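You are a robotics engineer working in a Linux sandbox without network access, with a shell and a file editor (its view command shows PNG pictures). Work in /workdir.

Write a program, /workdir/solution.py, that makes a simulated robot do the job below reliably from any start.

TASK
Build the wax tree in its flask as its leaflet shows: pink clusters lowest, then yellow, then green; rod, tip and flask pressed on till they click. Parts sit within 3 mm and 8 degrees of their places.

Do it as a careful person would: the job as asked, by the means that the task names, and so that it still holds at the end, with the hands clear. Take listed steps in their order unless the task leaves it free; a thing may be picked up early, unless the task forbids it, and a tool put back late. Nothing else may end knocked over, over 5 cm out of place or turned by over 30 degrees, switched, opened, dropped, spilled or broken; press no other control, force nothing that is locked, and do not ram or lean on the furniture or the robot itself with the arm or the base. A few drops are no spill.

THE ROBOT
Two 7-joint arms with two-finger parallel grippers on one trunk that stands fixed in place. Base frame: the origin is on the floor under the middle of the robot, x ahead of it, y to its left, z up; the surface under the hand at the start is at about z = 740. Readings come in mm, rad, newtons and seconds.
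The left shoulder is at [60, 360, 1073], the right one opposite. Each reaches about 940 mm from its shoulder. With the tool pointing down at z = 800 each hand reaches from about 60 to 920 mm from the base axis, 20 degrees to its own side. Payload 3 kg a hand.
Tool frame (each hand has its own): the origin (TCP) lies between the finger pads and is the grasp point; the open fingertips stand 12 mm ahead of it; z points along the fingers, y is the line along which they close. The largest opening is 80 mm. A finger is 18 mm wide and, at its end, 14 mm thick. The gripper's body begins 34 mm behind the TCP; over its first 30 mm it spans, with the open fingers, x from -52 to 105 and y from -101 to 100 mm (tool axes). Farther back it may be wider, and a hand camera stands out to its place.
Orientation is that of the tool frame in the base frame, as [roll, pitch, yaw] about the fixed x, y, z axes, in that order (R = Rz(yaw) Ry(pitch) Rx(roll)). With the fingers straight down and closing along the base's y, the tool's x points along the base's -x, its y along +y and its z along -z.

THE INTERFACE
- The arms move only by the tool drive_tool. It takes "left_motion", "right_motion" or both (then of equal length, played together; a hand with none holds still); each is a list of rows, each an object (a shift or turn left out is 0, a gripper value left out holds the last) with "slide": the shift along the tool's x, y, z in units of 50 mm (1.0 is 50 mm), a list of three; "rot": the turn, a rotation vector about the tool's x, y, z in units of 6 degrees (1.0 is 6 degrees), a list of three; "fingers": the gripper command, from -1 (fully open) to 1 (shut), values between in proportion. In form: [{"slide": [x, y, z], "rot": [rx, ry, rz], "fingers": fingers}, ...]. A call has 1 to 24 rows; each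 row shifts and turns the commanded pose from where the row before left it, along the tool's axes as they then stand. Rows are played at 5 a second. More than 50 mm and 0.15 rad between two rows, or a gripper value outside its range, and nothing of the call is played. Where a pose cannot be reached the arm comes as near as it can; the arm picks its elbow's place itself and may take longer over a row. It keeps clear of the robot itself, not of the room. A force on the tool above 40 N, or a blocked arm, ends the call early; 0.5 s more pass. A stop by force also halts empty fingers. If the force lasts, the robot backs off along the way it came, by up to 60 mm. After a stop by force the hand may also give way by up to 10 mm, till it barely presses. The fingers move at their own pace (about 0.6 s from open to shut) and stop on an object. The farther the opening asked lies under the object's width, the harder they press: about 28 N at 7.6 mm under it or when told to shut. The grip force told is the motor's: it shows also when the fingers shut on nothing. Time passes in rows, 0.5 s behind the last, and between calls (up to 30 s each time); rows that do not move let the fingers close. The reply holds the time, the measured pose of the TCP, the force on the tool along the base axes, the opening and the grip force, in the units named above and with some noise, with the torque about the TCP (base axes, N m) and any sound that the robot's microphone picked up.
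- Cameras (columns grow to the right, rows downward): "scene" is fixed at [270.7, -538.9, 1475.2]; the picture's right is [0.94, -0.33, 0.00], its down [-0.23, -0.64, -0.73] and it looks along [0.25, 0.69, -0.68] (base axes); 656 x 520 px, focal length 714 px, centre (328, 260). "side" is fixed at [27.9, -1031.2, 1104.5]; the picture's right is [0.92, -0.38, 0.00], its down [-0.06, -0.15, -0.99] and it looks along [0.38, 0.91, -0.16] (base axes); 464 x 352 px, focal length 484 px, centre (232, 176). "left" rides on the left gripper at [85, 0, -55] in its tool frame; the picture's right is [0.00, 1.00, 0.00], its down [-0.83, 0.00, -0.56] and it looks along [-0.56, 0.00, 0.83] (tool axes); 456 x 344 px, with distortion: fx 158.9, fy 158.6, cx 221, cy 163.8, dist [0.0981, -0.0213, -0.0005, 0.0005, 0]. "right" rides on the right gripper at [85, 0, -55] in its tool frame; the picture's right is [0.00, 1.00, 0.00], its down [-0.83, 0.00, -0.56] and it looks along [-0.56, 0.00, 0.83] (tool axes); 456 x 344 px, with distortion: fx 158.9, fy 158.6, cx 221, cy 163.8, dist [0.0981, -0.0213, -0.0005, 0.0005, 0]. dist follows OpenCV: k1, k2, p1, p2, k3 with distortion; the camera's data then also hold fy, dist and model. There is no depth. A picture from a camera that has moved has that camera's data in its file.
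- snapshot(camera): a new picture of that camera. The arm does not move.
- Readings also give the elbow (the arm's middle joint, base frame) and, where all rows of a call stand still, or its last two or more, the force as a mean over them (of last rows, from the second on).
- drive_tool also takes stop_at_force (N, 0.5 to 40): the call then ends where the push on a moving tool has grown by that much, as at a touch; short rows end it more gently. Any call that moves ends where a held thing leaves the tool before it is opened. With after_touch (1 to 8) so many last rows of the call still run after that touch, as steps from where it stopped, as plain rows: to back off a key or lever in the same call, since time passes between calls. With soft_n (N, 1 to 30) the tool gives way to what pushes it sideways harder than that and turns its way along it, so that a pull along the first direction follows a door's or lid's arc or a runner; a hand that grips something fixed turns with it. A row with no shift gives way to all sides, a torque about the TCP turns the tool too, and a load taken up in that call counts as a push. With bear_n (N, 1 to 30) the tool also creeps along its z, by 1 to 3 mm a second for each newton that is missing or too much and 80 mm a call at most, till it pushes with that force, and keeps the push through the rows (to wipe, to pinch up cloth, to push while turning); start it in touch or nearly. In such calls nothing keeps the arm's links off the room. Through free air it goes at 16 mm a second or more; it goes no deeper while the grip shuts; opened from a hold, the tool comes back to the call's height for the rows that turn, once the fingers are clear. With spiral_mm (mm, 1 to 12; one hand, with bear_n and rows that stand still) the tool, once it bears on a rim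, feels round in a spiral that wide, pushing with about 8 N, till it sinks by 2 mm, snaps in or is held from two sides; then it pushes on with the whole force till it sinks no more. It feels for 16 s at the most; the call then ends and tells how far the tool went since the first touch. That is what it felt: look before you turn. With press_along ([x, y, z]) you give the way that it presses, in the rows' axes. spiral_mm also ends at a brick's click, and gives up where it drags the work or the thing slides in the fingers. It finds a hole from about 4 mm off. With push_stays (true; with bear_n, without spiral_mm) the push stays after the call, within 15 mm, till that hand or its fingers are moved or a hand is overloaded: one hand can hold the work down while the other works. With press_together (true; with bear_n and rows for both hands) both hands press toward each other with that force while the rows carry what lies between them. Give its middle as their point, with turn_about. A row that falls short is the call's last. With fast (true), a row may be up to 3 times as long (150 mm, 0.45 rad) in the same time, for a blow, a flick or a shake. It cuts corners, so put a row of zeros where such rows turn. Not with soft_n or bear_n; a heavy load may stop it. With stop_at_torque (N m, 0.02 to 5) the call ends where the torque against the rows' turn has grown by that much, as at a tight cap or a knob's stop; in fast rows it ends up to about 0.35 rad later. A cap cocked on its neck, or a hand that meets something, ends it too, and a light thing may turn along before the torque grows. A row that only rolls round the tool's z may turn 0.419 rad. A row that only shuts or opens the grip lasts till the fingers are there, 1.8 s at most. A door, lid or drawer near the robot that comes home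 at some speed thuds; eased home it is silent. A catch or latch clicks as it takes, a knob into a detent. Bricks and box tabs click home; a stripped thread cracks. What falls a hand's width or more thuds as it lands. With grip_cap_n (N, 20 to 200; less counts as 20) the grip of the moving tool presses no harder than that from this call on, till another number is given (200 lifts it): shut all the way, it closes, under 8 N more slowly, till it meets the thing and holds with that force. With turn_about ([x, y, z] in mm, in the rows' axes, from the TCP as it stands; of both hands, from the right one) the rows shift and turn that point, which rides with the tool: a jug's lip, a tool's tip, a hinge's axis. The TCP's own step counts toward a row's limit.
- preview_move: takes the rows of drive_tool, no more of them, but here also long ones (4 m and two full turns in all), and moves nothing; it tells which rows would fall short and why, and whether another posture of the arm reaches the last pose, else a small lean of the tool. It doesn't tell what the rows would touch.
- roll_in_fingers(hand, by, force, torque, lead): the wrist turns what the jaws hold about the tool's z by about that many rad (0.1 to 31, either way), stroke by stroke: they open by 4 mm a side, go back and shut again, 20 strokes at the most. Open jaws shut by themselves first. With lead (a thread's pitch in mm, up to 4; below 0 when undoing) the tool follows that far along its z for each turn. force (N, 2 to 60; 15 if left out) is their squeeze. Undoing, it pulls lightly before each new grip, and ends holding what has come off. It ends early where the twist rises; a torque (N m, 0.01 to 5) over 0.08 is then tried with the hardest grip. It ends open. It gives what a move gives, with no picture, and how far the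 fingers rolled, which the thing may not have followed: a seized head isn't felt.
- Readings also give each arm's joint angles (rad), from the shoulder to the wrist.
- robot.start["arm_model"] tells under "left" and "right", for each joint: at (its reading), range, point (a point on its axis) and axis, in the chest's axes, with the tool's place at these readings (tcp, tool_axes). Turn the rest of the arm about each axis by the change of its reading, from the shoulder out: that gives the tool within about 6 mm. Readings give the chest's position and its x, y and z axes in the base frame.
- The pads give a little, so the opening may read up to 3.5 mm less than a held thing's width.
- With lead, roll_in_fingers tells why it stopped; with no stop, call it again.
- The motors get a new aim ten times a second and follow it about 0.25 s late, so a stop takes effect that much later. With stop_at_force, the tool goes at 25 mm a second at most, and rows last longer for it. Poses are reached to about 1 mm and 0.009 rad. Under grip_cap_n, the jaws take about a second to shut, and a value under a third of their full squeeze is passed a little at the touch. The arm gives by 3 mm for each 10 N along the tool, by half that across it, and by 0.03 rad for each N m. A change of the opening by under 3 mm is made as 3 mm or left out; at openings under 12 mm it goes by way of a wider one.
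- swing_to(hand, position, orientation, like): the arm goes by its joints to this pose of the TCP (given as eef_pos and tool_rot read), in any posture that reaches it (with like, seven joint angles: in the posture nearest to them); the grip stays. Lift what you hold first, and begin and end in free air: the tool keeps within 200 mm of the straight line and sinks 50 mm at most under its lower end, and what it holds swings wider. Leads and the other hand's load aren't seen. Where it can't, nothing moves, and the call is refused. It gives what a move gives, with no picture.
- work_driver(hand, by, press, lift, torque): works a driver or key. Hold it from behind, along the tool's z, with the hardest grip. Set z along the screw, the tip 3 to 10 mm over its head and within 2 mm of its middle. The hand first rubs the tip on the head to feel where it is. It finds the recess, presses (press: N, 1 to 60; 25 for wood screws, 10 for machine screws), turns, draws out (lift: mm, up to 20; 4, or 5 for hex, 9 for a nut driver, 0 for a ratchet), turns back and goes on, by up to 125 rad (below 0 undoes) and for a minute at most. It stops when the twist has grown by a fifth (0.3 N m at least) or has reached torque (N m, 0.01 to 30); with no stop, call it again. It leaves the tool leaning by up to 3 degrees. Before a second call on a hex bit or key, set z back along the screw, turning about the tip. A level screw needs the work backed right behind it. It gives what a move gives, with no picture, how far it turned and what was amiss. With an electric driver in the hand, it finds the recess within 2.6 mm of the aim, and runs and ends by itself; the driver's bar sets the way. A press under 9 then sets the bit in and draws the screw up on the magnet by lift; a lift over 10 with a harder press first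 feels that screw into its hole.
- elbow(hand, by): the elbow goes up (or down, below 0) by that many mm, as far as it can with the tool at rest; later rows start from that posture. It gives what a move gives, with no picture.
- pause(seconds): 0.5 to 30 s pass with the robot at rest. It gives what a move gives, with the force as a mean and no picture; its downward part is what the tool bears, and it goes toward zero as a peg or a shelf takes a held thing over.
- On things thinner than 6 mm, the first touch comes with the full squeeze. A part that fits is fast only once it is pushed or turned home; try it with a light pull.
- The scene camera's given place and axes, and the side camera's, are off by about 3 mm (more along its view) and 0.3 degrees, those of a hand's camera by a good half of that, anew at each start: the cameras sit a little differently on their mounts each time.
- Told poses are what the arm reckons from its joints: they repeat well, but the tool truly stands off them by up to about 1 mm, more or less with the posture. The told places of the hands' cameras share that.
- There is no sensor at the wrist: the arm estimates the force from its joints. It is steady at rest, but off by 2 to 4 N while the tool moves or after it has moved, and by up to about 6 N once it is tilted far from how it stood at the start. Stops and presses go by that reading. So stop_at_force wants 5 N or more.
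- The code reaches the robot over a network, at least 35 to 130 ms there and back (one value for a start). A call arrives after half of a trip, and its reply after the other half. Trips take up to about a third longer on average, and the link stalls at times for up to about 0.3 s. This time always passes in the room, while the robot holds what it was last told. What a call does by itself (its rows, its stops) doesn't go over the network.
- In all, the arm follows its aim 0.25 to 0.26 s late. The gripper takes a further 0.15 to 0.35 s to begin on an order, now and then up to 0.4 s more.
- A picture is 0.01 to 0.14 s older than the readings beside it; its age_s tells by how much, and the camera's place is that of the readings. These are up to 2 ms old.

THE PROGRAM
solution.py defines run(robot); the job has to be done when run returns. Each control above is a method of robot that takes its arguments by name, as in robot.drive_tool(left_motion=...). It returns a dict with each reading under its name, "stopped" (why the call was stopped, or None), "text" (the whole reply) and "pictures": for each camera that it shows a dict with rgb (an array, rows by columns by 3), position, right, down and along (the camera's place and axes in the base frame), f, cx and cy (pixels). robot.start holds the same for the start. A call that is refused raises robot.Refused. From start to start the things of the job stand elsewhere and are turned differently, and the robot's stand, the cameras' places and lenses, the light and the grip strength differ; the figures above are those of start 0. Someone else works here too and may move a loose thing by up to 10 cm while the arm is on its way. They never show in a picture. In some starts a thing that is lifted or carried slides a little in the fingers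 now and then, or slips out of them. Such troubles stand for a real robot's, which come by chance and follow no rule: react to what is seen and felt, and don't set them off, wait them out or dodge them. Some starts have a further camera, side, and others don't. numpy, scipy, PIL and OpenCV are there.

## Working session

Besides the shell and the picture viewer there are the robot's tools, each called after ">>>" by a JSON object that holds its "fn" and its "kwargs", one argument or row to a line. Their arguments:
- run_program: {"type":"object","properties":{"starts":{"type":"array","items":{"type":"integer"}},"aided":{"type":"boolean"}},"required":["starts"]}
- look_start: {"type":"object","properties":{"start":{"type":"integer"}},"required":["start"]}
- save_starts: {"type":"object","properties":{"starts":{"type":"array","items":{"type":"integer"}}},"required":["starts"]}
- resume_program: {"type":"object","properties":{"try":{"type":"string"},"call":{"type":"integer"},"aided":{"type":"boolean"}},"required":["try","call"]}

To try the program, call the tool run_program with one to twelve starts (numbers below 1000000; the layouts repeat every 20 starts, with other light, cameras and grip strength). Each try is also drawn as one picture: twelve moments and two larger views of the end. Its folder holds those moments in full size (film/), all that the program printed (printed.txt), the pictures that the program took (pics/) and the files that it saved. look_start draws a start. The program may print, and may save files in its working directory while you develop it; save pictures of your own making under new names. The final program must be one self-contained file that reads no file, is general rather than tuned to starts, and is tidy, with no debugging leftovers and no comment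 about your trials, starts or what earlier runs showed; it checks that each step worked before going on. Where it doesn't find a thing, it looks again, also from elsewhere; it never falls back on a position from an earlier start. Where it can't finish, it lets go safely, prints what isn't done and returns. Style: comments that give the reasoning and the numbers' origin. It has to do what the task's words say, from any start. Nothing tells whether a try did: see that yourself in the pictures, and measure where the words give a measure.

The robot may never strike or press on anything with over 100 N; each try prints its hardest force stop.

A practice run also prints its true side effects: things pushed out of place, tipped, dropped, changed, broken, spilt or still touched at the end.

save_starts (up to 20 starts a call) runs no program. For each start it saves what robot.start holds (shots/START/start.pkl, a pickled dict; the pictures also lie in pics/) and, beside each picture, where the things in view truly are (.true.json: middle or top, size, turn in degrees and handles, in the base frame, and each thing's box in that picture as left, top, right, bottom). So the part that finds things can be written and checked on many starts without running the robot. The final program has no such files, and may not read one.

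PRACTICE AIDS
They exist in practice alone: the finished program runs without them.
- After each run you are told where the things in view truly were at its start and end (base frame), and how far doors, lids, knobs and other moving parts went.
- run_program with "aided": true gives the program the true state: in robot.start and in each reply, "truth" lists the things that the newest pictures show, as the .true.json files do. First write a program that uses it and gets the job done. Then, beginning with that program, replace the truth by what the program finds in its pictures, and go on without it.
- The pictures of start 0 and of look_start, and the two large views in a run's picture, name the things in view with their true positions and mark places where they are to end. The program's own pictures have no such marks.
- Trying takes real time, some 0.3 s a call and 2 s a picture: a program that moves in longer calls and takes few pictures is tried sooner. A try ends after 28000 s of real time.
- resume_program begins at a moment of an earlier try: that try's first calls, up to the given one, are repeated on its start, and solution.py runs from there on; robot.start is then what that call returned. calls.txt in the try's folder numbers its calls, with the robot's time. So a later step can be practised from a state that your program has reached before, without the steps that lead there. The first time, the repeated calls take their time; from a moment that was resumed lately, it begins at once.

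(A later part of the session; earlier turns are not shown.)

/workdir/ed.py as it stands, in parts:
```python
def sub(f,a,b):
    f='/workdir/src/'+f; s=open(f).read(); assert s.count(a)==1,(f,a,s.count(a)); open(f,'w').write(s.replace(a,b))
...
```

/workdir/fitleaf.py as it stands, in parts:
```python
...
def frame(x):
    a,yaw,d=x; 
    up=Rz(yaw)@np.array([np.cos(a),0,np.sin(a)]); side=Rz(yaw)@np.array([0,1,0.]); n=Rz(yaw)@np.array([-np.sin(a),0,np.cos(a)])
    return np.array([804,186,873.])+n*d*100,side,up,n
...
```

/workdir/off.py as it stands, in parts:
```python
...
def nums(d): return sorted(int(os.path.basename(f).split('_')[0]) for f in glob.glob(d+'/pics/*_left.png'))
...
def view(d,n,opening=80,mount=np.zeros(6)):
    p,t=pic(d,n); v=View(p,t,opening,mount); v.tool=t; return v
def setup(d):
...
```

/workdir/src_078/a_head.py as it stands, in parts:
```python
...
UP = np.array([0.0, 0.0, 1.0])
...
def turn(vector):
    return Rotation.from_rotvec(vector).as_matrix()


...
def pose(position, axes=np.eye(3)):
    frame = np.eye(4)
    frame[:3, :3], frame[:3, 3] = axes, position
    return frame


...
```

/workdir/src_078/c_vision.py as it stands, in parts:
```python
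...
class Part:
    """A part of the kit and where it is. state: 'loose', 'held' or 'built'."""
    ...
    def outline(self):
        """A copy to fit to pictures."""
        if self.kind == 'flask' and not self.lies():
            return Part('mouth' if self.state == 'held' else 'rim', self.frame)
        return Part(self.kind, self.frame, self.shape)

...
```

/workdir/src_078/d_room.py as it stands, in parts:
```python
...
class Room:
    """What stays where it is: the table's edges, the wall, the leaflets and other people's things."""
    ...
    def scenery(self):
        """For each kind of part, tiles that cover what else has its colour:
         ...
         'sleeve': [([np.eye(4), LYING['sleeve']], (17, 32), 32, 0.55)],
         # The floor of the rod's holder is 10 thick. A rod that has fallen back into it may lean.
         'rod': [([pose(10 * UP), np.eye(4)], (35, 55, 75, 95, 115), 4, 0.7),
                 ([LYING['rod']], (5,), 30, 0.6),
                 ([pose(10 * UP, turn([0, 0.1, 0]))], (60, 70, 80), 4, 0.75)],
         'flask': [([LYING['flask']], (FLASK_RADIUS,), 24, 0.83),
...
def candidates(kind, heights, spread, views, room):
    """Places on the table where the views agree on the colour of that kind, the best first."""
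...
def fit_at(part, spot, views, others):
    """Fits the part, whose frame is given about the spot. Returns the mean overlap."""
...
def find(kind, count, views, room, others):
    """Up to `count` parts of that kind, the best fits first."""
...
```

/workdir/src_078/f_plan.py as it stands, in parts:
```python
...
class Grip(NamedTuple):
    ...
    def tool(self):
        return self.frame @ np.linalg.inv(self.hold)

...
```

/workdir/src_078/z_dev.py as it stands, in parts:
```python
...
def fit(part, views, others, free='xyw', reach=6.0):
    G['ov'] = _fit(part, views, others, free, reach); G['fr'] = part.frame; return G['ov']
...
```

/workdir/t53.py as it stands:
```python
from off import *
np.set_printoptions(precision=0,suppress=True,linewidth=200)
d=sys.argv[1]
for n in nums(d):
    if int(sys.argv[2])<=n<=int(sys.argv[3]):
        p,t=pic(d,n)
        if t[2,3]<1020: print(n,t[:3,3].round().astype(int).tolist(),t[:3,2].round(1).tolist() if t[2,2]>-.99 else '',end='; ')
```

```bash
cd /workdir && cat src/c_vision.py src/z_dev.py; cat t55.py; cat off.py
```

```text
# ---------------------------------------------------------------------------------------- vision
# Colours are told by their tint against the table's: (log red/green, log blue/green) less that of
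# the table in the same picture, which takes out the light and the camera's cast. For each wax or
# rubber colour: the range of the tint's direction in degrees, and the strengths over which a pixel
# goes from table to part. Measured tints: pink (0.7, 0), red (1.35, -0.3), orange (1, -1),
# yellow (0.45, -1.3), green (-0.55, -0.7), and GREY for steel, black rubber and the walls.
TINTS = {'pink': (-25, 25, 0.25, 0.6), 'rod': (-30, 10, 0.4, 1.0), 'tip': (-30, 10, 0.4, 1.0),
         'sleeve': (-56, -32, 0.45, 0.95), 'yellow': (-92, -54, 0.35, 0.9),
         'green': (-165, -102, 0.15, 0.65)}
GREY = np.array([0.26, -0.22])
ALIKE = [{'pink', 'rod', 'tip'}, {'base', 'flask'}]    # too near in tint to be told apart at an edge


def ramp(value, low, high):
    return np.clip((value - low) / (high - low), 0, 1).astype(np.float32)


class Part:
    """A part of the kit and where it is. state: 'loose', 'held' or 'built'."""

    def __init__(self, kind, frame, shape=None):
        self.kind, self.frame, self.state = kind, frame, 'loose'
        self.own_shape = shape

    @property
    def shape(self):
        """The pieces that can be seen: a rod that stands has its stub in a hole."""
        stands = self.kind == 'rod' and self.state != 'held' and self.frame[2, 2] > 0.7
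        return self.own_shape or SHAPES[self.kind][int(stands):]

    def lies(self):
        return abs(self.frame[2, 2]) < 0.5

    def outline(self):
        """A copy to fit to pictures."""
        if self.kind == 'flask' and not self.lies():
            return Part('mouth' if self.state == 'held' else 'rim', self.frame)
        return Part(self.kind, self.frame, self.shape)

    def pieces(self):
        return [place(self.frame, piece) for piece in self.shape]

    def corners(self):
        return place(self.frame, np.vstack(self.shape))

    def middle(self):
        own = np.vstack(self.shape)
        return place(self.frame, (own.min(0) + own.max(0)) / 2)


class View:
    """One picture of a hand camera, with the fingers masked."""

    def __init__(self, picture, tool, opening, mount):
        self.picture, self.masks, self.scenery = picture, {}, {}
        self.size = np.array(picture['rgb'].shape[1::-1])
        self.remount(mount)
        hand = [place(tool, piece) for piece in finger_shape(opening)]
        self.open = cv2.dilate(self.draw(hand), np.ones((5, 5))) == 0
        palm = self.project(place(tool, box((18,), (-100, -50, 0, 50, 100), (-34,))))
        self.open[int(palm[:, 1].min()) - 6:] = False

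        # The table is the commonest bluish tint among what lies below the camera.
        logs = np.log(picture['rgb'].astype(np.float32) + 4)
        tint, shade = logs[..., [0, 2]] - logs[..., 1:2], logs.mean(2)
        bluish = self.open & (tint[..., 1] - tint[..., 0] > 0.12) & (tint[..., 1] > 0.02)
        bluish = bluish if bluish.any() else self.open
        counts, us, vs = np.histogram2d(*tint[bluish].T, bins=60, range=[[-0.8, 0.4], [-0.4, 0.8]])
        i, j = np.unravel_index(ndimage.gaussian_filter(counts, 1).argmax(), counts.shape)
        table = self.open & (np.linalg.norm(tint - [us[i] + 0.01, vs[j] + 0.01], axis=2) < 0.08)
        table = table if table.any() else bluish
        self.tint = tint - np.median(tint[table], axis=0)
        self.shade = shade - np.median(shade[table])

    def remount(self, mount):
        """mount: the camera's shift and turn from its told place, in its own axes."""
        told = np.array([self.picture[name] for name in ('right', 'down', 'along')], float)
        self.position = np.asarray(self.picture['position']) + mount[:3] @ told
        self.axes = turn(mount[3:]) @ told

    def project(self, points):
        camera = self.picture
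        local = (points - self.position) @ self.axes.T
        # What lies far outside the picture is drawn in to where the lens model still holds.
        depth = np.maximum(local[..., 2], np.hypot(local[..., 0], local[..., 1]) / 1.9 + 1e-6)
        x, y = local[..., 0] / depth, local[..., 1] / depth
        k1, k2, p1, p2, k3 = camera.get('dist', np.zeros(5))
        rr = x * x + y * y
        gain = 1 + rr * (k1 + rr * (k2 + rr * k3))
        x, y = (x * gain + 2 * p1 * x * y + p2 * (rr + 2 * x * x),
                y * gain + p1 * (rr + 2 * y * y) + 2 * p2 * x * y)
        return np.stack([camera['f'] * x + camera['cx'],
                         camera.get('fy', camera['f']) * y + camera['cy']], -1)

    def draw(self, pieces, corner=(0, 0), size=None, fine=1):
        """How far the pieces cover each pixel of a window, drawn `fine` times finer."""
        width, height = self.size if size is None else size
        canvas = np.zeros((height * fine, width * fine), np.uint8)
        if pieces:
            pixels = (self.project(np.vstack(pieces)) - corner + 0.5) * fine - 0.5
            pixels = np.round(pixels * 16).astype(np.int32)
            for piece in np.split(pixels, np.cumsum([len(piece) for piece in pieces])[:-1]):
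                cv2.fillConvexPoly(canvas, cv2.convexHull(piece), 255, shift=4)
        canvas = cv2.resize(canvas, (int(width), int(height)), interpolation=cv2.INTER_AREA)
        return canvas.astype(np.float32) / 255

    def mask(self, kind):
        """For each pixel, from 0 to 1, how far it has the colour of that kind of part."""
        if kind not in self.masks:
            strength = np.linalg.norm(self.tint, axis=2)
            if kind in TINTS:
                first, last, low, high = TINTS[kind]
                hue = np.degrees(np.arctan2(self.tint[..., 1], self.tint[..., 0]))
                mask = ramp(strength, low, high) * ramp(np.minimum(hue - first, last - hue), -2, 3)
                if kind == 'pink':      # red is a stronger pink that leans to yellow
                    mask *= 1 - ramp(strength, 0.9, 1.1) * ramp(hue, -4, -8)
            elif kind == 'rim':
                # What is much darker than the table is levelled, or its grain would count as ridges.
                ridge = cv2.morphologyEx(np.maximum(self.shade, -0.5), cv2.MORPH_TOPHAT, np.ones((9, 9)))
                mask = ramp(ridge, 0.15, 0.45) * ramp(np.linalg.norm(self.tint - GREY, axis=2), 0.4, 0.3)
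            elif kind == 'mouth':
                mask = ramp(self.shade, -0.35, -0.65)
            elif kind == 'table':
                mask = ramp(strength, 0.16, 0.08)
            else:
                grey = ramp(np.linalg.norm(self.tint - GREY, axis=2), 0.27, 0.13)
                mask = grey * ramp(self.shade, -0.15, -0.4) if kind == 'base' else grey
            self.masks[kind] = mask * self.open
        return self.masks[kind]

    def sample(self, image, points):
        """The image's values where the points show; 0 outside of it."""
        pixels = self.project(points)
        return ndimage.map_coordinates(image.astype(np.float32),
                                       [pixels[..., 1], pixels[..., 0]], order=1)


class Window:
    """The piece of a view round one part, without what may hide the part or be taken for it."""

    def __init__(self, view, part, others, reach):
        self.view, self.shape = view, part.shape
        corners = part.corners()
        pixels = view.project(corners)
        self.scale = view.picture['f'] / np.linalg.norm(part.middle() - view.position)   # px a mm
        border = reach * self.scale + 4
        self.corner = np.clip(pixels.min(0) - border, 0, view.size - 2).astype(int)
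        end = np.clip(pixels.max(0) + border, self.corner + 2, view.size).astype(int)
        self.size = end - self.corner
        self.fine = int(np.clip(320 // self.size.max(), 2, 5))
        alike = next((kinds for kinds in ALIKE if part.kind in kinds), {part.kind})
        # Its like on the tree overlap it too much to be masked, so they are drawn with it.
        kin = [other for other in others if other is not part and other.kind == part.kind
               and other.state == 'built' and other.kind in CLUSTERS]
        hiding = [piece for other in others if other is not part and other not in kin
                  and (other.kind in alike or other.corners()[:, 2].max() > corners[:, 2].min() + 3)
                  for piece in other.pieces()]
        hiding += view.scenery.get(part.kind, [])
        area = np.s_[self.corner[1]:end[1], self.corner[0]:end[0]]
        hidden = cv2.dilate(view.draw(hiding, self.corner, self.size), np.ones((5, 5))) > 0
        self.known = (view.open[area] & ~hidden).astype(np.float32)
        self.colour = view.mask(part.kind)[area] * self.known
        whole = np.ptp(pixels, axis=0).prod()
        framed = np.ptp(np.clip(pixels, 0, view.size), axis=0).prod() / max(whole, 1)
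        alone = view.draw(part.pieces(), self.corner, self.size, self.fine)
        self.seen = framed * (alone * self.known).sum() / max(alone.sum(), 1)
        self.kin = view.draw([piece for other in kin for piece in other.pieces()],
                             self.corner, self.size, self.fine)

    def drawn(self, frame):
        pieces = [place(frame, piece) for piece in self.shape]
        return np.maximum(self.view.draw(pieces, self.corner, self.size, self.fine), self.kin)

    def misfit(self, frame, blur):
        return cv2.GaussianBlur(self.drawn(frame) * self.known - self.colour, (0, 0), blur).ravel()

    def overlap(self, frame):
        """Common area of outline and colour over their mean area: 1 for a perfect fit."""
        drawn, colour = (cv2.GaussianBlur(image, (0, 0), 1.0)
                         for image in (self.drawn(frame) * self.known, self.colour))
        return 2 * np.minimum(drawn, colour).sum() / max(drawn.sum() + colour.sum(), 1)


def fit(part, views, others, free='xyw', reach=6.0):
    """Moves the part till its outline covers its colour in the views. Returns the overlap,
    or None where no view shows enough of it.

    free: x, y, z for shifts along and u, v, w for turns about the base axes.
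    reach: about how far the part may be off.
    """
    windows = [Window(view, part, others, reach) for view in views]
    windows = [window for window in windows if window.seen > 0.3]
    if not windows:
        return None
    scale = max(window.scale for window in windows)
    middle, radius = part.middle(), np.ptp(part.corners(), axis=0).max() / 2
    # A step of one unit moves the outline by about half a pixel.
    units = np.diag([1, 1, 1, 1 / radius, 1 / radius, 1 / radius]) * 0.5 / scale
    units = units[['xyzuvw'.index(name) for name in free]]

    def moved(steps):
        change = steps @ units
        return pose(middle + change[:3], turn(change[3:])) @ shifted(part.frame, -middle)

    def misfit(steps, blur):
        return np.concatenate([window.misfit(moved(steps), blur) for window in windows])

    steps = np.zeros(len(free))
    for blur in (max(1.5, reach * scale / 2), 1.0):       # Gauss-Newton, blurred at first
        for _ in range(6):
            rest = misfit(steps, blur)
            slopes = np.stack([misfit(steps + unit, blur) - misfit(steps - unit, blur)
                               for unit in np.eye(len(free))], 1) / 2
            normal = slopes.T @ slopes
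            step = np.linalg.solve(normal + np.eye(len(free)) * (1e-3 * normal.max() + 1e-6),
                                   -slopes.T @ rest)
            steps += np.clip(step, -4 * blur, 4 * blur)
            if np.abs(step).max() < 0.15 * blur:
                break
    part.frame = moved(steps)
    return float(np.average([window.overlap(part.frame) for window in windows],
                            weights=[window.seen * window.scale for window in windows]))


# For each cluster seen from above: the ring in which its patterns show as spokes, and differences
# of red, green and blue that are all above 0 for its colour alone.
SPOKES = {'pink': ((18, 23), [(1, -1, 0), (0, -0.7, 1)]), 'yellow': ((18, 23), [(0, 1, -1), (1, 0, -1)]),
          'green': ((15, 24), [(-1, 1, 0), (0, 1, -1)])}


def match_turns(part, view, others, play):
    """How well a view down the rod agrees with that cluster turned by each of -90 to 89 degrees,
    how well it agrees with the cluster not being there, and how far off its place the cluster
    seems to be. That is tried up to `play` mm each way: 1 mm off, the spokes no longer match."""
    radii, mixes = SPOKES[part.kind]
    ring = place(part.frame, np.stack([circle(radius, 5, 360) for radius in np.linspace(*radii, 10)]))

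    def cover(other):
        return view.sample(view.draw(other.pieces(), fine=3), ring)

    def spokes(image):
        image = ndimage.gaussian_filter1d(image, 1.2, mode='wrap')
        pattern = ((image - np.average(image, 1, known + 1e-6)[:, None]) * known).ravel()
        return pattern / (np.linalg.norm(pattern) + 1e-9)

    known, kin = view.sample(view.open, ring), np.zeros(ring.shape[:2])
    for other in others:
        levels = (other.corners()[:, 2].max() - part.corners()[:, 2].max()) / HUB
        if other.kind == part.kind and other is not part:
            kin = np.maximum(kin, cover(other) * 1.6 ** levels)     # each lies in the shade of the next
        elif levels > 0.5:
            known *= ndimage.minimum_filter1d(1 - cover(other), 5, mode='wrap')
    colour = np.maximum((view.picture['rgb'] @ np.transpose(mixes)).min(2), 0)
    steps = np.arange(-play, play + 0.1, 0.5)
    shifts = box(steps, steps, (0,))
    seen = np.array([spokes(view.sample(colour, ring + shift)) for shift in shifts])
    own = np.maximum(cover(part), np.roll(cover(part), 180, 1))
    matches = np.array([seen @ spokes(np.maximum(np.roll(own, angle, 1), kin)) for angle in range(-90, 90)])
    return matches.max(1), (seen @ spokes(kin)).max(), shifts[matches.max(0).argmax()]


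def calibrate(views, parts):
    """The camera's offset on its mount: that which makes the views agree on the small parts."""
    marks = [part for part in parts if part.kind in ('pink', 'yellow', 'green', 'tip')]
    sightings = []
    for view, (index, mark) in itertools.product(views, enumerate(marks)):
        probe = Part(mark.kind, mark.frame)
        others = [part for part in parts if part is not mark]
        if Window(view, probe, others, 0).seen > 0.95 and fit(probe, [view], others, 'xy') > 0.6:
            sightings.append((view, index, view.project(probe.middle())))
    middles = np.array([mark.middle() for mark in marks])

    def misfit(values):
        for view in views:
            view.remount(values[:6])
        points = middles + np.pad(values[6:].reshape(-1, 2), ((0, 0), (0, 1)))
        errors = [(view.project(points[index]) - pixel) / 0.3 for view, index, pixel in sightings]
        # The mount is told to be off by some 2 mm and 0.2 degrees.
        return np.concatenate(errors + [values[:3] / 2, values[3:6] / deg(0.3), values[6:] / 10])

    return optimize.least_squares(misfit, np.zeros(6 + 2 * len(marks)), loss='soft_l1',
                                  x_scale='jac').x[:6]


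# ======== dev instrumentation
import pickle, time, traceback
np.set_printoptions(precision=1, suppress=True, linewidth=200)
KIND = {'bead': 'pink', 'disc': 'yellow', 'earring': 'green', 'sprue base': 'base', 'sprue rod': 'rod', 'wax tip': 'tip', 'casting': 'flask', 'flask sleeve': 'sleeve'}
G = dict(truth=[], n=0, t=0, log=[], maxtries=None)
def P(*a): print('[%d %.0fs]' % (G['n'], G['t']), *a)
def true_of(part, frame=None):
    m = Part(part.kind, part.frame if frame is None else frame).middle()
    c = [t for t in G['truth'] if any(t['name'].startswith(n) and k == part.kind for n, k in KIND.items())]
    if not c: return ''
    t = min(c, key=lambda t: np.linalg.norm(m - t['centre']))
    f = part.frame if frame is None else frame
    lying = part.kind == 'flask' and abs(f[2, 2]) < .5
    dz = m[2] - t['centre'][2] if lying else f[2, 3] - t['foot_top_z'][0]
    dy = np.degrees(wrap(yaw_of(f) - deg(t['yaw']), np.pi)) if part.kind in CLUSTERS else 0
    return 'err %.1f %.1f %.1f yaw %.1f tilt %s' % (*(m - t['centre'])[:2], dz, dy, t['tilt'])
class Spy:
    def __init__(self, robot): self._r = robot; self.start = robot.start; self.Refused = robot.Refused
    def __getattr__(self, name):
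        def call(**k):
            G['n'] += 1
            r = getattr(self._r, name)(**k)
            if r.get('truth'): G['truth'] = r['truth']
            if 'time' in r: G['t'] = r['time']
            if k.get('spiral_mm'): print('spiral at', G['n'], r['left_eef_pos'], str(r['stopped'])[29:70])
            if r.get('stopped'): P('STOP', name, str(r['stopped']).split(';')[0].replace('the force on the tool ', '')[11:100], r.get('left_eef_pos'), r.get('left_ft_force'), r.get('left_joint angles') if 'blocked' in r['stopped'] else '')
            for line in r['text'].splitlines():
                if line.startswith('heard'): P(line)
            return r
        return call
_look = Bench.look
def look(self, arm):
    v = _look(self, arm)
    for p, hold in arm.load.items():
        c = [t for t in G['truth'] if any(t['name'].startswith(n) and k == p.kind for n, k in KIND.items())]
        if c:
            m = Part(p.kind, p.frame, SHAPES[p.kind]).middle(); t = min(c, key=lambda t: np.linalg.norm(m - t['centre']))
            P('  INHAND', p.kind, (t['centre'] - m) @ arm.tool[:3, :3], 'tilt', t['tilt'], arm.opening, arm.squeeze)
    G['log'].append((G['n'], arm.side, {**v.picture, 'rgb': cv2.imencode('.jpg', v.picture['rgb'][..., ::-1], [cv2.IMWRITE_JPEG_QUALITY, 99, cv2.IMWRITE_JPEG_SAMPLING_FACTOR, cv2.IMWRITE_JPEG_SAMPLING_FACTOR_444])[1]}, arm.tool.copy(), arm.opening, arm.mount.copy(), [(p.kind, p.frame.copy(), p.state) for p in self.parts], G['truth'])); return v
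Bench.look = look
_fit = fit
def fit(part, views, others, free='xyw', reach=6.0):
    G['ov'] = _fit(part, views, others, free, reach); G['fr'] = part.frame; return G['ov']
_measure = Bench.measure
def measure(self, part, views, free, reach=6.0, others=None):
    try: return _measure(self, part, views, free, reach, others)
    finally:
        ov = G['ov'] or -1
        if not G.get('quiet') or ov < .6:
            P('  meas', part.kind, part.state, free, 'ov %.2f' % ov, 'd', (G['fr'] - part.frame)[:3, 3], 'rot', np.degrees(turn_of(G['fr'][:3, :3] @ part.frame[:3, :3].T)), true_of(part, G['fr']))
Bench.measure = measure
_inspect = Bench.inspect
def inspect(self, view):
    G['quiet'] = True
    try: _inspect(self, view)
    finally: G['quiet'] = False
Bench.inspect = inspect
_pick = Bench.take
def pick(self, arm, part, grip):
    P('PICK', arm.side, part.kind, part.middle(), 'cost %.0f w %.1f' % (grip.cost, grip.width), 'z', grip.tool()[:3, 2].round(2).tolist())
    r = _pick(self, arm, part, grip); P('  holds', arm.opening, arm.squeeze, r); return r
Bench.take = pick
_rel = Bench.release
def release(self, arm, state):
    part, = arm.load; P('RELEASE', part.kind, state, 'tcp', arm.tool[:3, 3], 'grip', arm.opening, arm.squeeze); _rel(self, arm, state)
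Bench.release = release
_survey = Bench.survey
def survey(self):
    _survey(self); P('SURVEY', len(self.parts), 'missing', [k for k in KIT if len(self.of(k)) < KIT[k]], 'left', self.room.left, 'ceil', self.ceiling(self.left), self.ceiling(self.right))
Bench.survey = survey
_rt = Job.read_turns
def read_turns(self):
    r = _rt(self); foot = self.built('rod').frame[:2, 3]
    T = sorted((t for t in G['truth'] if 'cluster' in t['name'] and np.linalg.norm(np.array(t['centre'][:2]) - foot) < 6), key=lambda t: t['centre'][2])
    d = self.deviations(); e = [wrap(yaw_of(p.frame) - deg(t['yaw']), np.pi) for p, t in zip(self.stack(), T)]
    P('TURNS', r, np.degrees(d - d[0]).round(), 'err', np.degrees(e).round(), 'match', G.get('m')); return r
Job.read_turns = read_turns
_mt = match_turns
def match_turns(part, view, others, play):
    m, w, s = _mt(part, view, others, play)
    if part.frame[2, 3] >= max(o.frame[2, 3] for o in others if o.kind in CLUSTERS):
        i = m.argmax(); far = np.abs(wrap(np.arange(180) - i, 180)) > 8; G['m'] = '%.2f far %.2f without %.2f shift %s' % (m.max(), m[far].max(), w, s[:2])
    return m, w, s
_tw = Job.twist
def twist(self, level, angle):
    P('TWIST', level, np.degrees(angle).round()); n = G['n']; _tw(self, level, angle)
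    if G['n'] == n: print('no room to twist')
Job.twist = twist
_cl = Bench.check_load
def check_load(self, view, slack=3.0):
    part, = self.left.load; z = part.frame[2, 3]; _cl(self, view, slack)
    if abs(part.frame[2, 3] - z) > .5: print('slid', part.kind, round(z - part.frame[2, 3]), 'at', G['n'])
Bench.check_load = check_load
_ph = Arm.push_home
def push_home(self):
    n = G['n']; r = _ph(self); P('PUSH', r, 'calls', G['n'] - n, self.tool[:3, 3]); return r
Arm.push_home = push_home
_se = Bench.swap_ends
def swap_ends(self, s, views):
    ov = [fit(Part('sleeve', f), views, self.besides(s), free_axes(s), 3) or 0 for f in (s.frame, s.frame @ pose(34 * UP, turn([np.pi, 0, 0])))]
    print('ends', G['n'], s.frame[:3, 2], '%.3f %.3f' % tuple(ov)); return _se(self, s, views)
Bench.swap_ends = swap_ends
_sl = Arm.slide
def slide(self, target, pace=20.0, **o):
    d = (target - self.tool)[:3, 3]; r = _sl(self, target, pace, **o)
    P('   slide', int('stop_at_force' in o), pace, d.round(1).tolist(), (target - self.tool)[:3, 3].round(1).tolist(), '%.1f' % (60 * angle_between(target, self.tool))); return r
Arm.slide = slide
def verdict():
    j = G['job']; b = j.of('base')
    if not b or not G['log'][-1][7]: return
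    lv = {}
    for e in G['log']:
        base = [t for t in e[7] if t['name'] == 'sprue base']
        for t in e[7]:
            if base and np.linalg.norm(np.subtract(t['centre'], base[0]['centre'])[:2]) < 8 and t['centre'][2] < 880:
                key = round((t['centre'][2] - 765.5) / 11) if 'cluster' in t['name'] else t['name'].split()[-1]
                lv[key] = (t, np.linalg.norm(np.subtract(t['centre'], base[0]['centre'])[:2]))
    if 0 in lv: print('yaws', [round(wrap(lv[k][0]['yaw'] - lv[0][0]['yaw'] - 90 * k, 180)) for k in range(8) if k in lv], 'tilts', [lv[k][0]['tilt'] for k in range(8) if k in lv])
    print(' '.join('%s z%.0f t%s d%.0f' % (k, lv[k][0]['foot_top_z'][0], lv[k][0]['tilt'], lv[k][1]) for k in ('rod', 'tip', 'flask', 'sleeve') if k in lv))
_run = run
_init = Job.__init__
def init(self, robot): _init(self, robot); G['job'] = self
Job.__init__ = init
def run(robot):
    if 'arm_model' not in robot.start: robot.start.update({k: v for k, v in START.items() if k not in robot.start})
    import io, contextlib
    t0 = time.process_time(); buf = io.StringIO()
    with contextlib.redirect_stdout(buf):
        try: _run(Spy(robot)); verdict()
        except Exception: print(traceback.format_exc())
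    open('log.txt', 'w').write(buf.getvalue())
    lines = buf.getvalue().splitlines()
    print('\n'.join(l[:130] for l in (lines[-40:] if G.get('all') else [l for l in lines if not l.startswith("[")][-G.get("tail", 14):])))
    P('cpu %.0f' % (time.process_time() - t0))
    room = G['job'].room
    pickle.dump((G['log'], room and room.__dict__), open('data.pkl', 'wb'))
from off import *
from multiprocessing import Pool
def one(a):
    d,first=a; m=setup(d); N=[n for n in nums(d) if n>0]
    room=Room([view(d,n) for n in N[:6]]); i=N.index(first) if first else 6
    views=[view(d,n,80,m) for n in N[i-6:i+3]]
    for v in views: v.scenery=room.scenery()
    out=[]
    spots=candidates('rod',(35,55,75,95,115),4,views,room)[:4]
    for rest in (pose(10*UP),np.eye(4),pose(10*UP,turn([0,.1,0]))):
        best=(0,np.eye(4))
        for s in spots:
            p=Part('rod',rest).outline(); o=fit_at(p,s,views,[])
            if o>best[0]: best=(o,p.frame)
        out.append('%.2f'%best[0])
    return '%s %s %s lean %.1f foot %s'%(d[-4:],first,out,np.degrees(np.arccos(best[1][2,2])),best[1][:3,3].round())
if __name__=='__main__':
    J=[('runs/078_start1047',n) for n in (128,182,236,287,340)]+[(d,0) for d in sorted(glob.glob('runs/078_*')+glob.glob('runs/077_start103[0-4]'))]
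    print('\n'.join(Pool(4).map(one,J,1)))
# offline helpers: views from the pictures of an unaided run
import json,glob,cv2,numpy as np,sys,os
exec(open('/workdir/solution.py').read().split('def run(robot)')[0])
CAM=np.array([[0,1,0],[-0.829,0,-0.559],[-0.559,0,0.829]]); CAM/=np.linalg.norm(CAM,axis=1,keepdims=True)
def nums(d): return sorted(int(os.path.basename(f).split('_')[0]) for f in glob.glob(d+'/pics/*_left.png'))
def pic(d,n):
    f=f'{d}/pics/{n:03d}_left'
    p=json.load(open(f+'.json')); p['rgb']=cv2.imread(f+'.png')[...,::-1].copy()
    told=np.array([p[k] for k in ('right','down','along')]); R=Rotation.from_matrix(told.T@CAM).as_matrix()
    return p,pose(np.array(p['position'])-R@[85,0,-55],R)
def view(d,n,opening=80,mount=np.zeros(6)):
    p,t=pic(d,n); v=View(p,t,opening,mount); v.tool=t; return v
def setup(d):
    import pickle
    if os.path.exists(d+'/setup.pkl'): return pickle.load(open(d+'/setup.pkl','rb'))
    ns=[n for n in nums(d) if n>0][:9]; views=[view(d,n) for n in ns]
    room=Room(views[:6])
    for v in views: v.scenery=room.scenery()
    parts=[]
    for k,c in KIT.items(): parts+=find(k,c,views[:6],room,parts)
    m=calibrate(views,parts); pickle.dump(m,open(d+'/setup.pkl','wb')); return m
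def degrade(rgb,level=1,rng=np.random.default_rng(0),gain=None):
    """darker and grainier than any camera seen so far"""
    if not level: return rgb
    x=rgb.astype(np.float32)*(gain or .7)
    lum=cv2.GaussianBlur(rng.normal(size=x.shape[:2]).astype(np.float32),(0,0),.5); ch=cv2.GaussianBlur(rng.normal(size=x.shape).astype(np.float32),(0,0),1.0)
    return np.clip(x+level*(2.8*lum[...,None]/lum.std()+1.2*ch/ch.std()),0,255).round().astype(np.uint8)
def logged(e,room=None,level=0):
    pic={**e[2],'rgb':degrade(cv2.imdecode(e[2]['rgb'],1)[...,::-1],level)}; v=View(pic,e[3],e[4],e[5]); v.tool=e[3]
    if room: r=Room.__new__(Room); r.__dict__=room; v.scenery=r.scenery() if 'leaflet' in room else {}
    parts=[]
    for k,f,s in e[6]: parts.append(Part(k,f.copy())); parts[-1].state=s
    return v,parts
```

```bash
cd /workdir && cat runs/078_start1047/printed.txt | cut -c1-220; python3 t53.py runs/078_start1047 100 400 | cut -c1-150 | head -70
```

```text
Step 2 (rod): stopped in row 7 (left hand): the held thing left the tool; the commanded pose is now the measured one.
Step 2 (rod): the rod is not where it should be.
Step 2 (rod): the rod is not where it should be.
Step 2 (rod): the rod is not where it should be.
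Step 2 (rod): the rod is not where it should be.
Step 7 (green): the green is not where it should be.
The tree stands in its flask.
128 [445, 38, 919] ; 131 [445, 41, 919] ; 135 [446, 40, 919] ; 141 [629, 329, 851] ; 148 [629, 331, 852] ; 152 [649, 332, 909] ; 158 [651, 325, 876] ;
```

```bash
cd /workdir && cat mk.sh rs2.sh ed.py; cat e13.py; diff -r src src_078
```

```text
#!/bin/sh
# mk.sh [dev]: builds solution.py from src
cd /workdir; cat src/[a-y]_*.py > solution.py; [ "$1" = dev ] && cat src/z_dev.py >> solution.py; python3 -m py_compile solution.py
#!/bin/sh
# rs2.sh START files... : dev build + START + files
cd /workdir; ./mk.sh dev; python3 -c "
import pickle
s=pickle.load(open('shots/$1/start.pkl','rb')); print('\nSTART=%r'%{k:s[k] for k in ('arm_model','chest position','chest axes')})" >> solution.py
shift; cat "$@" >> solution.py; python3 -m py_compile solution.py
def sub(f,a,b):
    f='/workdir/src/'+f; s=open(f).read(); assert s.count(a)==1,(f,a,s.count(a)); open(f,'w').write(s.replace(a,b))
def between(f,a,b,new):
    """replace from the start of a up to (not including) b"""
    f='/workdir/src/'+f; s=open(f).read(); assert s.count(a)==1,(f,a,s.count(a)); i=s.index(a); j=s.index(b,i) if b else len(s); open(f,'w').write(s[:i]+new+s[j:])

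G['all'] = 1
def _run(robot):
    arm = Arm(robot, 'left'); r0 = robot.snapshot(camera='left')
    def T(r): return [(t['name'][6:], t['centre'], t['tilt'], t['foot_top_z']) for t in r['truth'] if t['name'].startswith('sprue')]
    print(arm.tool[:3, 3], arm.tool[:3, 2].round(3).tolist(), T(r0))
    down = (-UP @ arm.tool[:3, :3]).tolist()
    _d = robot.drive_tool
    for force in (12, 18, 24, 30):
        r = _d(left_motion=[{}] * 6, bear_n=force, press_along=down); arm.read(r); print(force, arm.tool[:3, 3], r['left_ft_force'], r['left_torque'], r['stopped'])
    print(T(robot.snapshot(camera='left')))
    rows = [{'slide': (np.array(down) / 50).tolist()}] * 14
    r = _d(left_motion=rows, stop_at_force=36); arm.read(r); print(arm.tool[:3, 3], r['left_ft_force'], r['stopped'])
    print(T(robot.snapshot(camera='left')))
def verdict(): pass
class J: room = None
G['job'] = J
diff -r src/e_arm.py src_078/e_arm.py
149,150c149,153
<     def push_home(self, most):
<         """Presses down ever harder, up to `most` N, till there is a click. Returns whether there was."""
---
>     def push_home(self):
>         """Presses down ever harder till there is a click. Returns whether there was one.
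> 
>         Push fits take 5 to 25 N, and the arm's estimate of its force is off by up to 6 N.
>         """
152,155c155,156
<         for force in range(12, most + 1, 6):
<             if self.clicked:
<                 break
<             if force <= 30:
---
>         for force in (12, 18, 24, 30):
>             if not self.clicked:
157,158c158,159
<             else:       # more cannot be asked for, but the arm is a spring of about 4 N a mm
<                 self.slide(shifted(self.tool, -force / 4.2 * UP), 1)
---
>         if not self.clicked:
>             self.slide(shifted(self.tool, -14 * UP), 1, stop_at_force=36)
diff -r src/g_bench.py src_078/g_bench.py
123c123
<         """A view from the best of these poses; from over it if they lack room or the hand is full."""
---
>         """A view from the best of these poses, or from over it."""
125c125
<         tool = None if arm.load else self.best_pose(arm, tools, self.tops())
---
>         tool = self.best_pose(arm, tools, self.tops())
131,132c131
<         if not arm.load:
<             arm.jaws(80)
---
>         arm.jaws(80)
diff -r src/h_job.py src_078/h_job.py
11,13c11
< # Then the hardest push: the fits take about 15, 10 and 23 N, and the arm's estimate is off by up
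< # to 6 N. More would shove the rod back to the palm, which then strikes it home at the click.
< FITS = {'rod': (10, 13, 24), 'tip': (8, 6.5, 30), 'flask': (9, 4.5, 36), 'sleeve': (12, 4, 0)}
---
> FITS = {'rod': (10, 13), 'tip': (8, 6.5), 'flask': (9, 4.5), 'sleeve': (12, 4)}
73,74c71
<         A last look from there shows whether the part has slid or the tree has been moved.
<         It is good to 1 mm only for the bare base, which a rod that was in it may have dragged."""
---
>         A last look from there shows whether the part has slid or the tree has been moved."""
82,85c79
<             shift = (self.measure(base, [view], 'xy', 3) - base.frame)[:3, 3]
<             if self.progress() == 1 and np.linalg.norm(shift) > 1:
<                 self.shift_tree(shift)
<                 frame = shifted(frame, shift)
---
>             self.measure(base, [view], 'xy', 3)
93,94c87
<         part has missed, it is lifted and tried on a ring round that place. The rod gets a second
<         ring, since a tilt of 2 degrees in the fingers puts its foot 3 mm off.
---
>         part has missed, it is lifted and tried on a ring round that place.
96c89
<         arm, part, (mouth, inside, most) = self.left, self.fetch(kind), FITS[kind]
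---
>         arm, part, (mouth, inside) = self.left, self.fetch(kind), FITS[kind]
98,100d90
<         offsets = [0 * UP, *circle(2, 0, 6)[[0, 3, 1, 4, 2, 5]]]
<         if kind == 'rod':
<             offsets += list(circle(4, 0, 10)[np.arange(0, 30, 3) % 10])
106c96
<         for offset in offsets:
---
>         for offset in [0 * UP, *circle(2.0, 0, 6)[[0, 3, 1, 4, 2, 5]]]:
115c105
<             if not missed() and (kind == 'sleeve' or arm.push_home(most)):
---
>             if not missed() and (kind == 'sleeve' or arm.push_home()):
```

```bash
cd /workdir && sed -i 's/^def push_home(self):/def push_home(self, most):/; s/r = _ph(self); P/r = _ph(self, most); P/' src/z_dev.py && cat > t56.py <<'E'
from off import *
np.set_printoptions(precision=2,suppress=True)
d='runs/078_start1047'; m=setup(d); N=[n for n in nums(d) if n>0]
print(N[:90])
room=Room([view(d,n) for n in N[:6]])
for first in (128,182,236,287,340):
    i=N.index(first)
    views=[view(d,n,80,m) for n in N[i-6:i+3]]
    for v in views: v.scenery=room.scenery()
    base=find('base',1,views,room,[]); base[0].state='built'
    rod=find('rod',1,views,room,base)
    print(first,base[0].frame[:3,3],[(r.frame[:3,3],r.frame[:3,2]) for r in rod])
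    for n in N[i+3:i+8]:
        v=view(d,n,80,m)
        p=rod[0].outline(); o=fit(p,[v],base,'xy',8)
        print('  ',n,v.tool[:3,3],v.tool[:3,2],o,(p.frame-rod[0].frame)[:3,3])
E
python3 t56.py
```

```text
[6, 9, 13, 16, 20, 23, 27, 31, 34, 39, 46, 56, 70, 77, 82, 88, 99, 107, 111, 114, 118, 121, 124, 128, 131, 135, 141, 148, 152, 158, 162, 166, 169, 172, 176, 179, 182, 186, 189, 196, 203, 207, 212, 217, 220, 223, 226, 229, 233, 236, 239, 242, 248, 254, 259, 264, 268, 271, 275, 278, 281, 284, 287, 291, 294, 301, 307, 311, 317, 321, 324, 327, 330, 333, 337, 340, 343, 346, 352, 358, 362, 368, 377, 459, 465, 469, 475, 484, 490, 500]
128 [629.98 330.55 740.  ] [(array([649.01, 330.52, 740.  ]), array([0., 0., 1.]))]
   141 [629.25 329.03 850.9 ] [ 0.  0. -1.] 0.7578572034835815 [11.32  7.09  0.  ]
   148 [629.35 331.09 851.84] [ 0.01 -0.01 -1.  ] 0.7133216261863707 [11.41 -7.26  0.  ]
   152 [648.94 332.24 908.66] [ 0.   -0.01 -1.  ] 0.6949708461761475 [ 4.34 -5.1   0.  ]
   158 [651.5  325.15 875.51] [ 0.   -0.01 -1.  ] 0.9259681701660156 [14.11  0.47  0.  ]
   162 [ 419.88  340.01 1045.96] [-0.34  0.   -0.94] 0.9504514336585999 [14.27 -0.79  0.  ]
182 [629.83 330.36 740.  ] [(array([650.29, 330.61, 740.  ]), array([0., 0., 1.]))]
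   196 [628.88 329.21 850.99] [-0.  0. -1.] 0.7569601535797119 [10.38  7.39  0.  ]
   203 [629.73 330.84 850.99] [-0. -0. -1.] 0.7168582081794739 [10.14 -7.11  0.  ]
   207 [650.87 331.93 919.33] [ 0.01 -0.   -1.  ] 0.7093909978866577 [ 5.24 -5.54  0.  ]
   212 [654.66 324.93 875.64] [ 0. -0. -1.] 0.7994397282600402 [10.01  6.1   0.  ]
   217 [ 419.14  340.55 1045.98] [-0.34 -0.   -0.94] 0.9535595774650574 [13.73 -1.13  0.  ]
236 [629.68 330.23 740.  ] [(array([648.89, 330.43, 740.  ]), array([0., 0., 1.]))]
   248 [628.55 329.23 851.28] [ 0. -0. -1.] 0.7596235871315002 [11.46  7.6   0.  ]
   254 [629.08 331.46 851.47] [ 0.   -0.01 -1.  ] 0.713578462600708 [10.77 -6.41  0.  ]
   259 [648.2  331.49 913.84] [ 0.01  0.   -1.  ] 0.8119521737098694 [10.6  -4.27  0.  ]
   264 [658.66 325.13 875.56] [ 0. -0. -1.] 0.6693136096000671 [6.51 8.05 0.  ]
   268 [ 419.72  340.04 1045.09] [-0.34  0.   -0.94] 0.9447396993637085 [14.67 -0.7   0.  ]
287 [630.37 330.11 740.  ] [(array([649.25, 330.72, 740.  ]), array([0., 0., 1.]))]
   301 [629.5  329.25 851.86] [ 0.  0. -1.] 0.7549800276756287 [12.82  8.13  0.  ]
   307 [629.19 331.38 851.72] [-0. -0. -1.] 0.7195520401000977 [11.43 -7.64  0.  ]
   311 [647.31 330.74 919.25] [ 0.01 -0.   -1.  ] 0.9369919896125793 [12.85 -0.45  0.  ]
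   317 [662.01 328.76 875.4 ] [ 0.  0. -1.] 0.6576801538467407 [2.46 5.28 0.  ]
   321 [ 419.17  340.9  1045.93] [-0.34  0.01 -0.94] 0.9495063424110413 [14.01 -1.44  0.  ]
340 [630.14 330.39 740.  ] [(array([625.38, 327.83, 750.96]), array([0.3 , 0.03, 0.95]))]
   352 [629.84 329.94 851.22] [ 0.    0.01 -1.  ] 0.9422382116317749 [0.51 1.04 0.  ]
   358 [630.22 331.69 851.46] [ 0.   -0.01 -1.  ] 0.890798807144165 [-0.01  0.1   0.  ]
   362 [642.94 338.7  923.22] [ 0.03 -0.3  -0.95] 0.8513806462287903 [-0.17  0.39  0.  ]
   368 [651.29 330.18 885.08] [-0.3  -0.03 -0.95] 0.8695515394210815 [ 0.34 -0.06  0.  ]
   377 [630.74 332.44 991.48] [-0.   -0.01 -1.  ] 0.0003915054840035736 [-1.11  0.68  0.  ]
```

```bash
cd /workdir && cat > t57.py <<'E'
from off import *
from multiprocessing import Pool
def one(a):
    d,first,k=a; m=setup(d) if k>6 else np.zeros(6); N=[n for n in nums(d) if n>0]
    room=Room([view(d,n) for n in N[:6]]); i=N.index(first) if first else 6
    views=[view(d,n,80,m) for n in N[i-6:i-6+k]]
    for v in views: v.scenery=room.scenery()
    out=[]; base=[]
    if first: base=find('base',1,views,room,[]); base[0].state='built'
    spots=candidates('rod',(35,55,75,95,115),4,views,room)[:4]
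    for rest in (pose(10*UP),np.eye(4),pose(10*UP,turn([0,.1,0]))):
        best=(0,np.eye(4))
        for s in spots:
            p=Part('rod',rest).outline(); o=fit_at(p,s,views,base)
            if o>best[0]: best=(o,p.frame)
        out.append('%.2f'%best[0])
    return '%s %s %d %s lean %.1f z %.1f'%(d[-4:],first,k,' '.join(out),np.degrees(np.arccos(best[1][2,2])),best[1][2,3])
if __name__=='__main__':
    J=[('runs/078_start1047',n,k) for n in (128,182,236,340) for k in (9,)]+[(d,0,k) for d in sorted(glob.glob('runs/078_*')+glob.glob('runs/077_start103*')) for k in (6,9)]
    r=Pool(4).map(one,J,1); print('\n'.join(r[:4])); print('\n'.join(a+' | '+b for a,b in zip(r[4::2],r[5::2])))
E
timeout 550 python3 t57.py
```

```text
1047 128 9 0.56 0.72 0.85 lean 16.7 z 748.2
1047 182 9 0.57 0.72 0.85 lean 15.8 z 751.0
1047 236 9 0.56 0.72 0.84 lean 16.6 z 748.7
1047 340 9 0.56 0.69 0.86 lean 17.3 z 751.0
1030 0 6 0.90 0.84 0.90 lean 0.4 z 748.0 | 1030 0 9 0.93 0.84 0.93 lean 0.1 z 750.4
1031 0 6 0.86 0.78 0.92 lean 0.8 z 758.2 | 1031 0 9 0.93 0.83 0.93 lean 0.8 z 749.9
1032 0 6 0.90 0.85 0.90 lean 0.4 z 746.0 | 1032 0 9 0.91 0.82 0.91 lean 0.7 z 750.0
1033 0 6 0.88 0.78 0.88 lean 1.0 z 750.4 | 1033 0 9 0.88 0.78 0.88 lean 0.6 z 750.5
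1034 0 6 0.86 0.77 0.88 lean 0.8 z 753.9 | 1034 0 9 0.94 0.83 0.94 lean 0.3 z 750.8
1035 0 6 0.93 0.83 0.93 lean 0.8 z 750.4 | 1035 0 9 0.95 0.82 0.95 lean 0.9 z 749.9
1036 0 6 0.88 0.78 0.88 lean 0.4 z 750.0 | 1036 0 9 0.93 0.83 0.93 lean 0.1 z 751.0
1037 0 6 0.90 0.81 0.91 lean 0.6 z 752.1 | 1037 0 9 0.93 0.83 0.94 lean 0.1 z 750.7
1038 0 6 0.93 0.83 0.94 lean 0.7 z 750.8 | 1038 0 9 0.93 0.85 0.93 lean 0.8 z 750.3
1039 0 6 0.93 0.84 0.94 lean 1.0 z 749.6 | 1039 0 9 0.94 0.84 0.94 lean 0.8 z 750.0
1040 0 6 0.95 0.86 0.95 lean 0.3 z 750.4 | 1040 0 9 0.95 0.85 0.95 lean 0.7 z 749.8
1041 0 6 0.91 0.84 0.91 lean 0.5 z 749.1 | 1041 0 9 0.92 0.81 0.92 lean 0.9 z 749.9
1042 0 6 0.95 0.85 0.95 lean 0.2 z 750.2 | 1042 0 9 0.95 0.85 0.96 lean 0.2 z 751.2
1043 0 6 0.95 0.86 0.96 lean 0.7 z 750.9 | 1043 0 9 0.95 0.86 0.96 lean 0.4 z 750.5
1044 0 6 0.91 0.81 0.91 lean 0.9 z 751.0 | 1044 0 9 0.92 0.81 0.92 lean 0.7 z 749.5
1045 0 6 0.94 0.87 0.94 lean 0.4 z 748.3 | 1045 0 9 0.94 0.85 0.94 lean 0.4 z 750.4
1046 0 6 0.96 0.85 0.96 lean 0.8 z 750.5 | 1046 0 9 0.96 0.84 0.96 lean 0.7 z 750.4
1047 0 6 0.74 0.67 0.74 lean 0.5 z 750.5 | 1047 0 9 0.91 0.82 0.92 lean 0.6 z 750.2
1048 0 6 0.91 0.86 0.91 lean 0.5 z 747.4 | 1048 0 9 0.94 0.84 0.94 lean 0.4 z 749.9
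1049 0 6 0.87 0.85 0.89 lean 0.3 z 745.8 | 1049 0 9 0.91 0.83 0.91 lean 0.2 z 750.3
```

```bash
cd /workdir && cat > p_tmp.py <<'E'
from ed import *
sub('d_room.py',"(35, 55, 75, 95, 115), 4, 0.7),","(35, 55, 75, 95, 115), 4, 0.8),")
sub('d_room.py',"(60, 70, 80), 4, 0.75)],","(60, 70, 80), 4, 0.7)],")
sub('d_room.py',"""         # The floor of the rod's holder is 10 thick. A rod that has fallen back into it may lean.
""","""         # The floor of the rod's holder is 10 thick. A rod that has fallen into a hole may lean,
         # and then still matches an upright one by 0.7.
""")
E
python3 p_tmp.py && ./mk.sh dev
```

```text
(no output)
```

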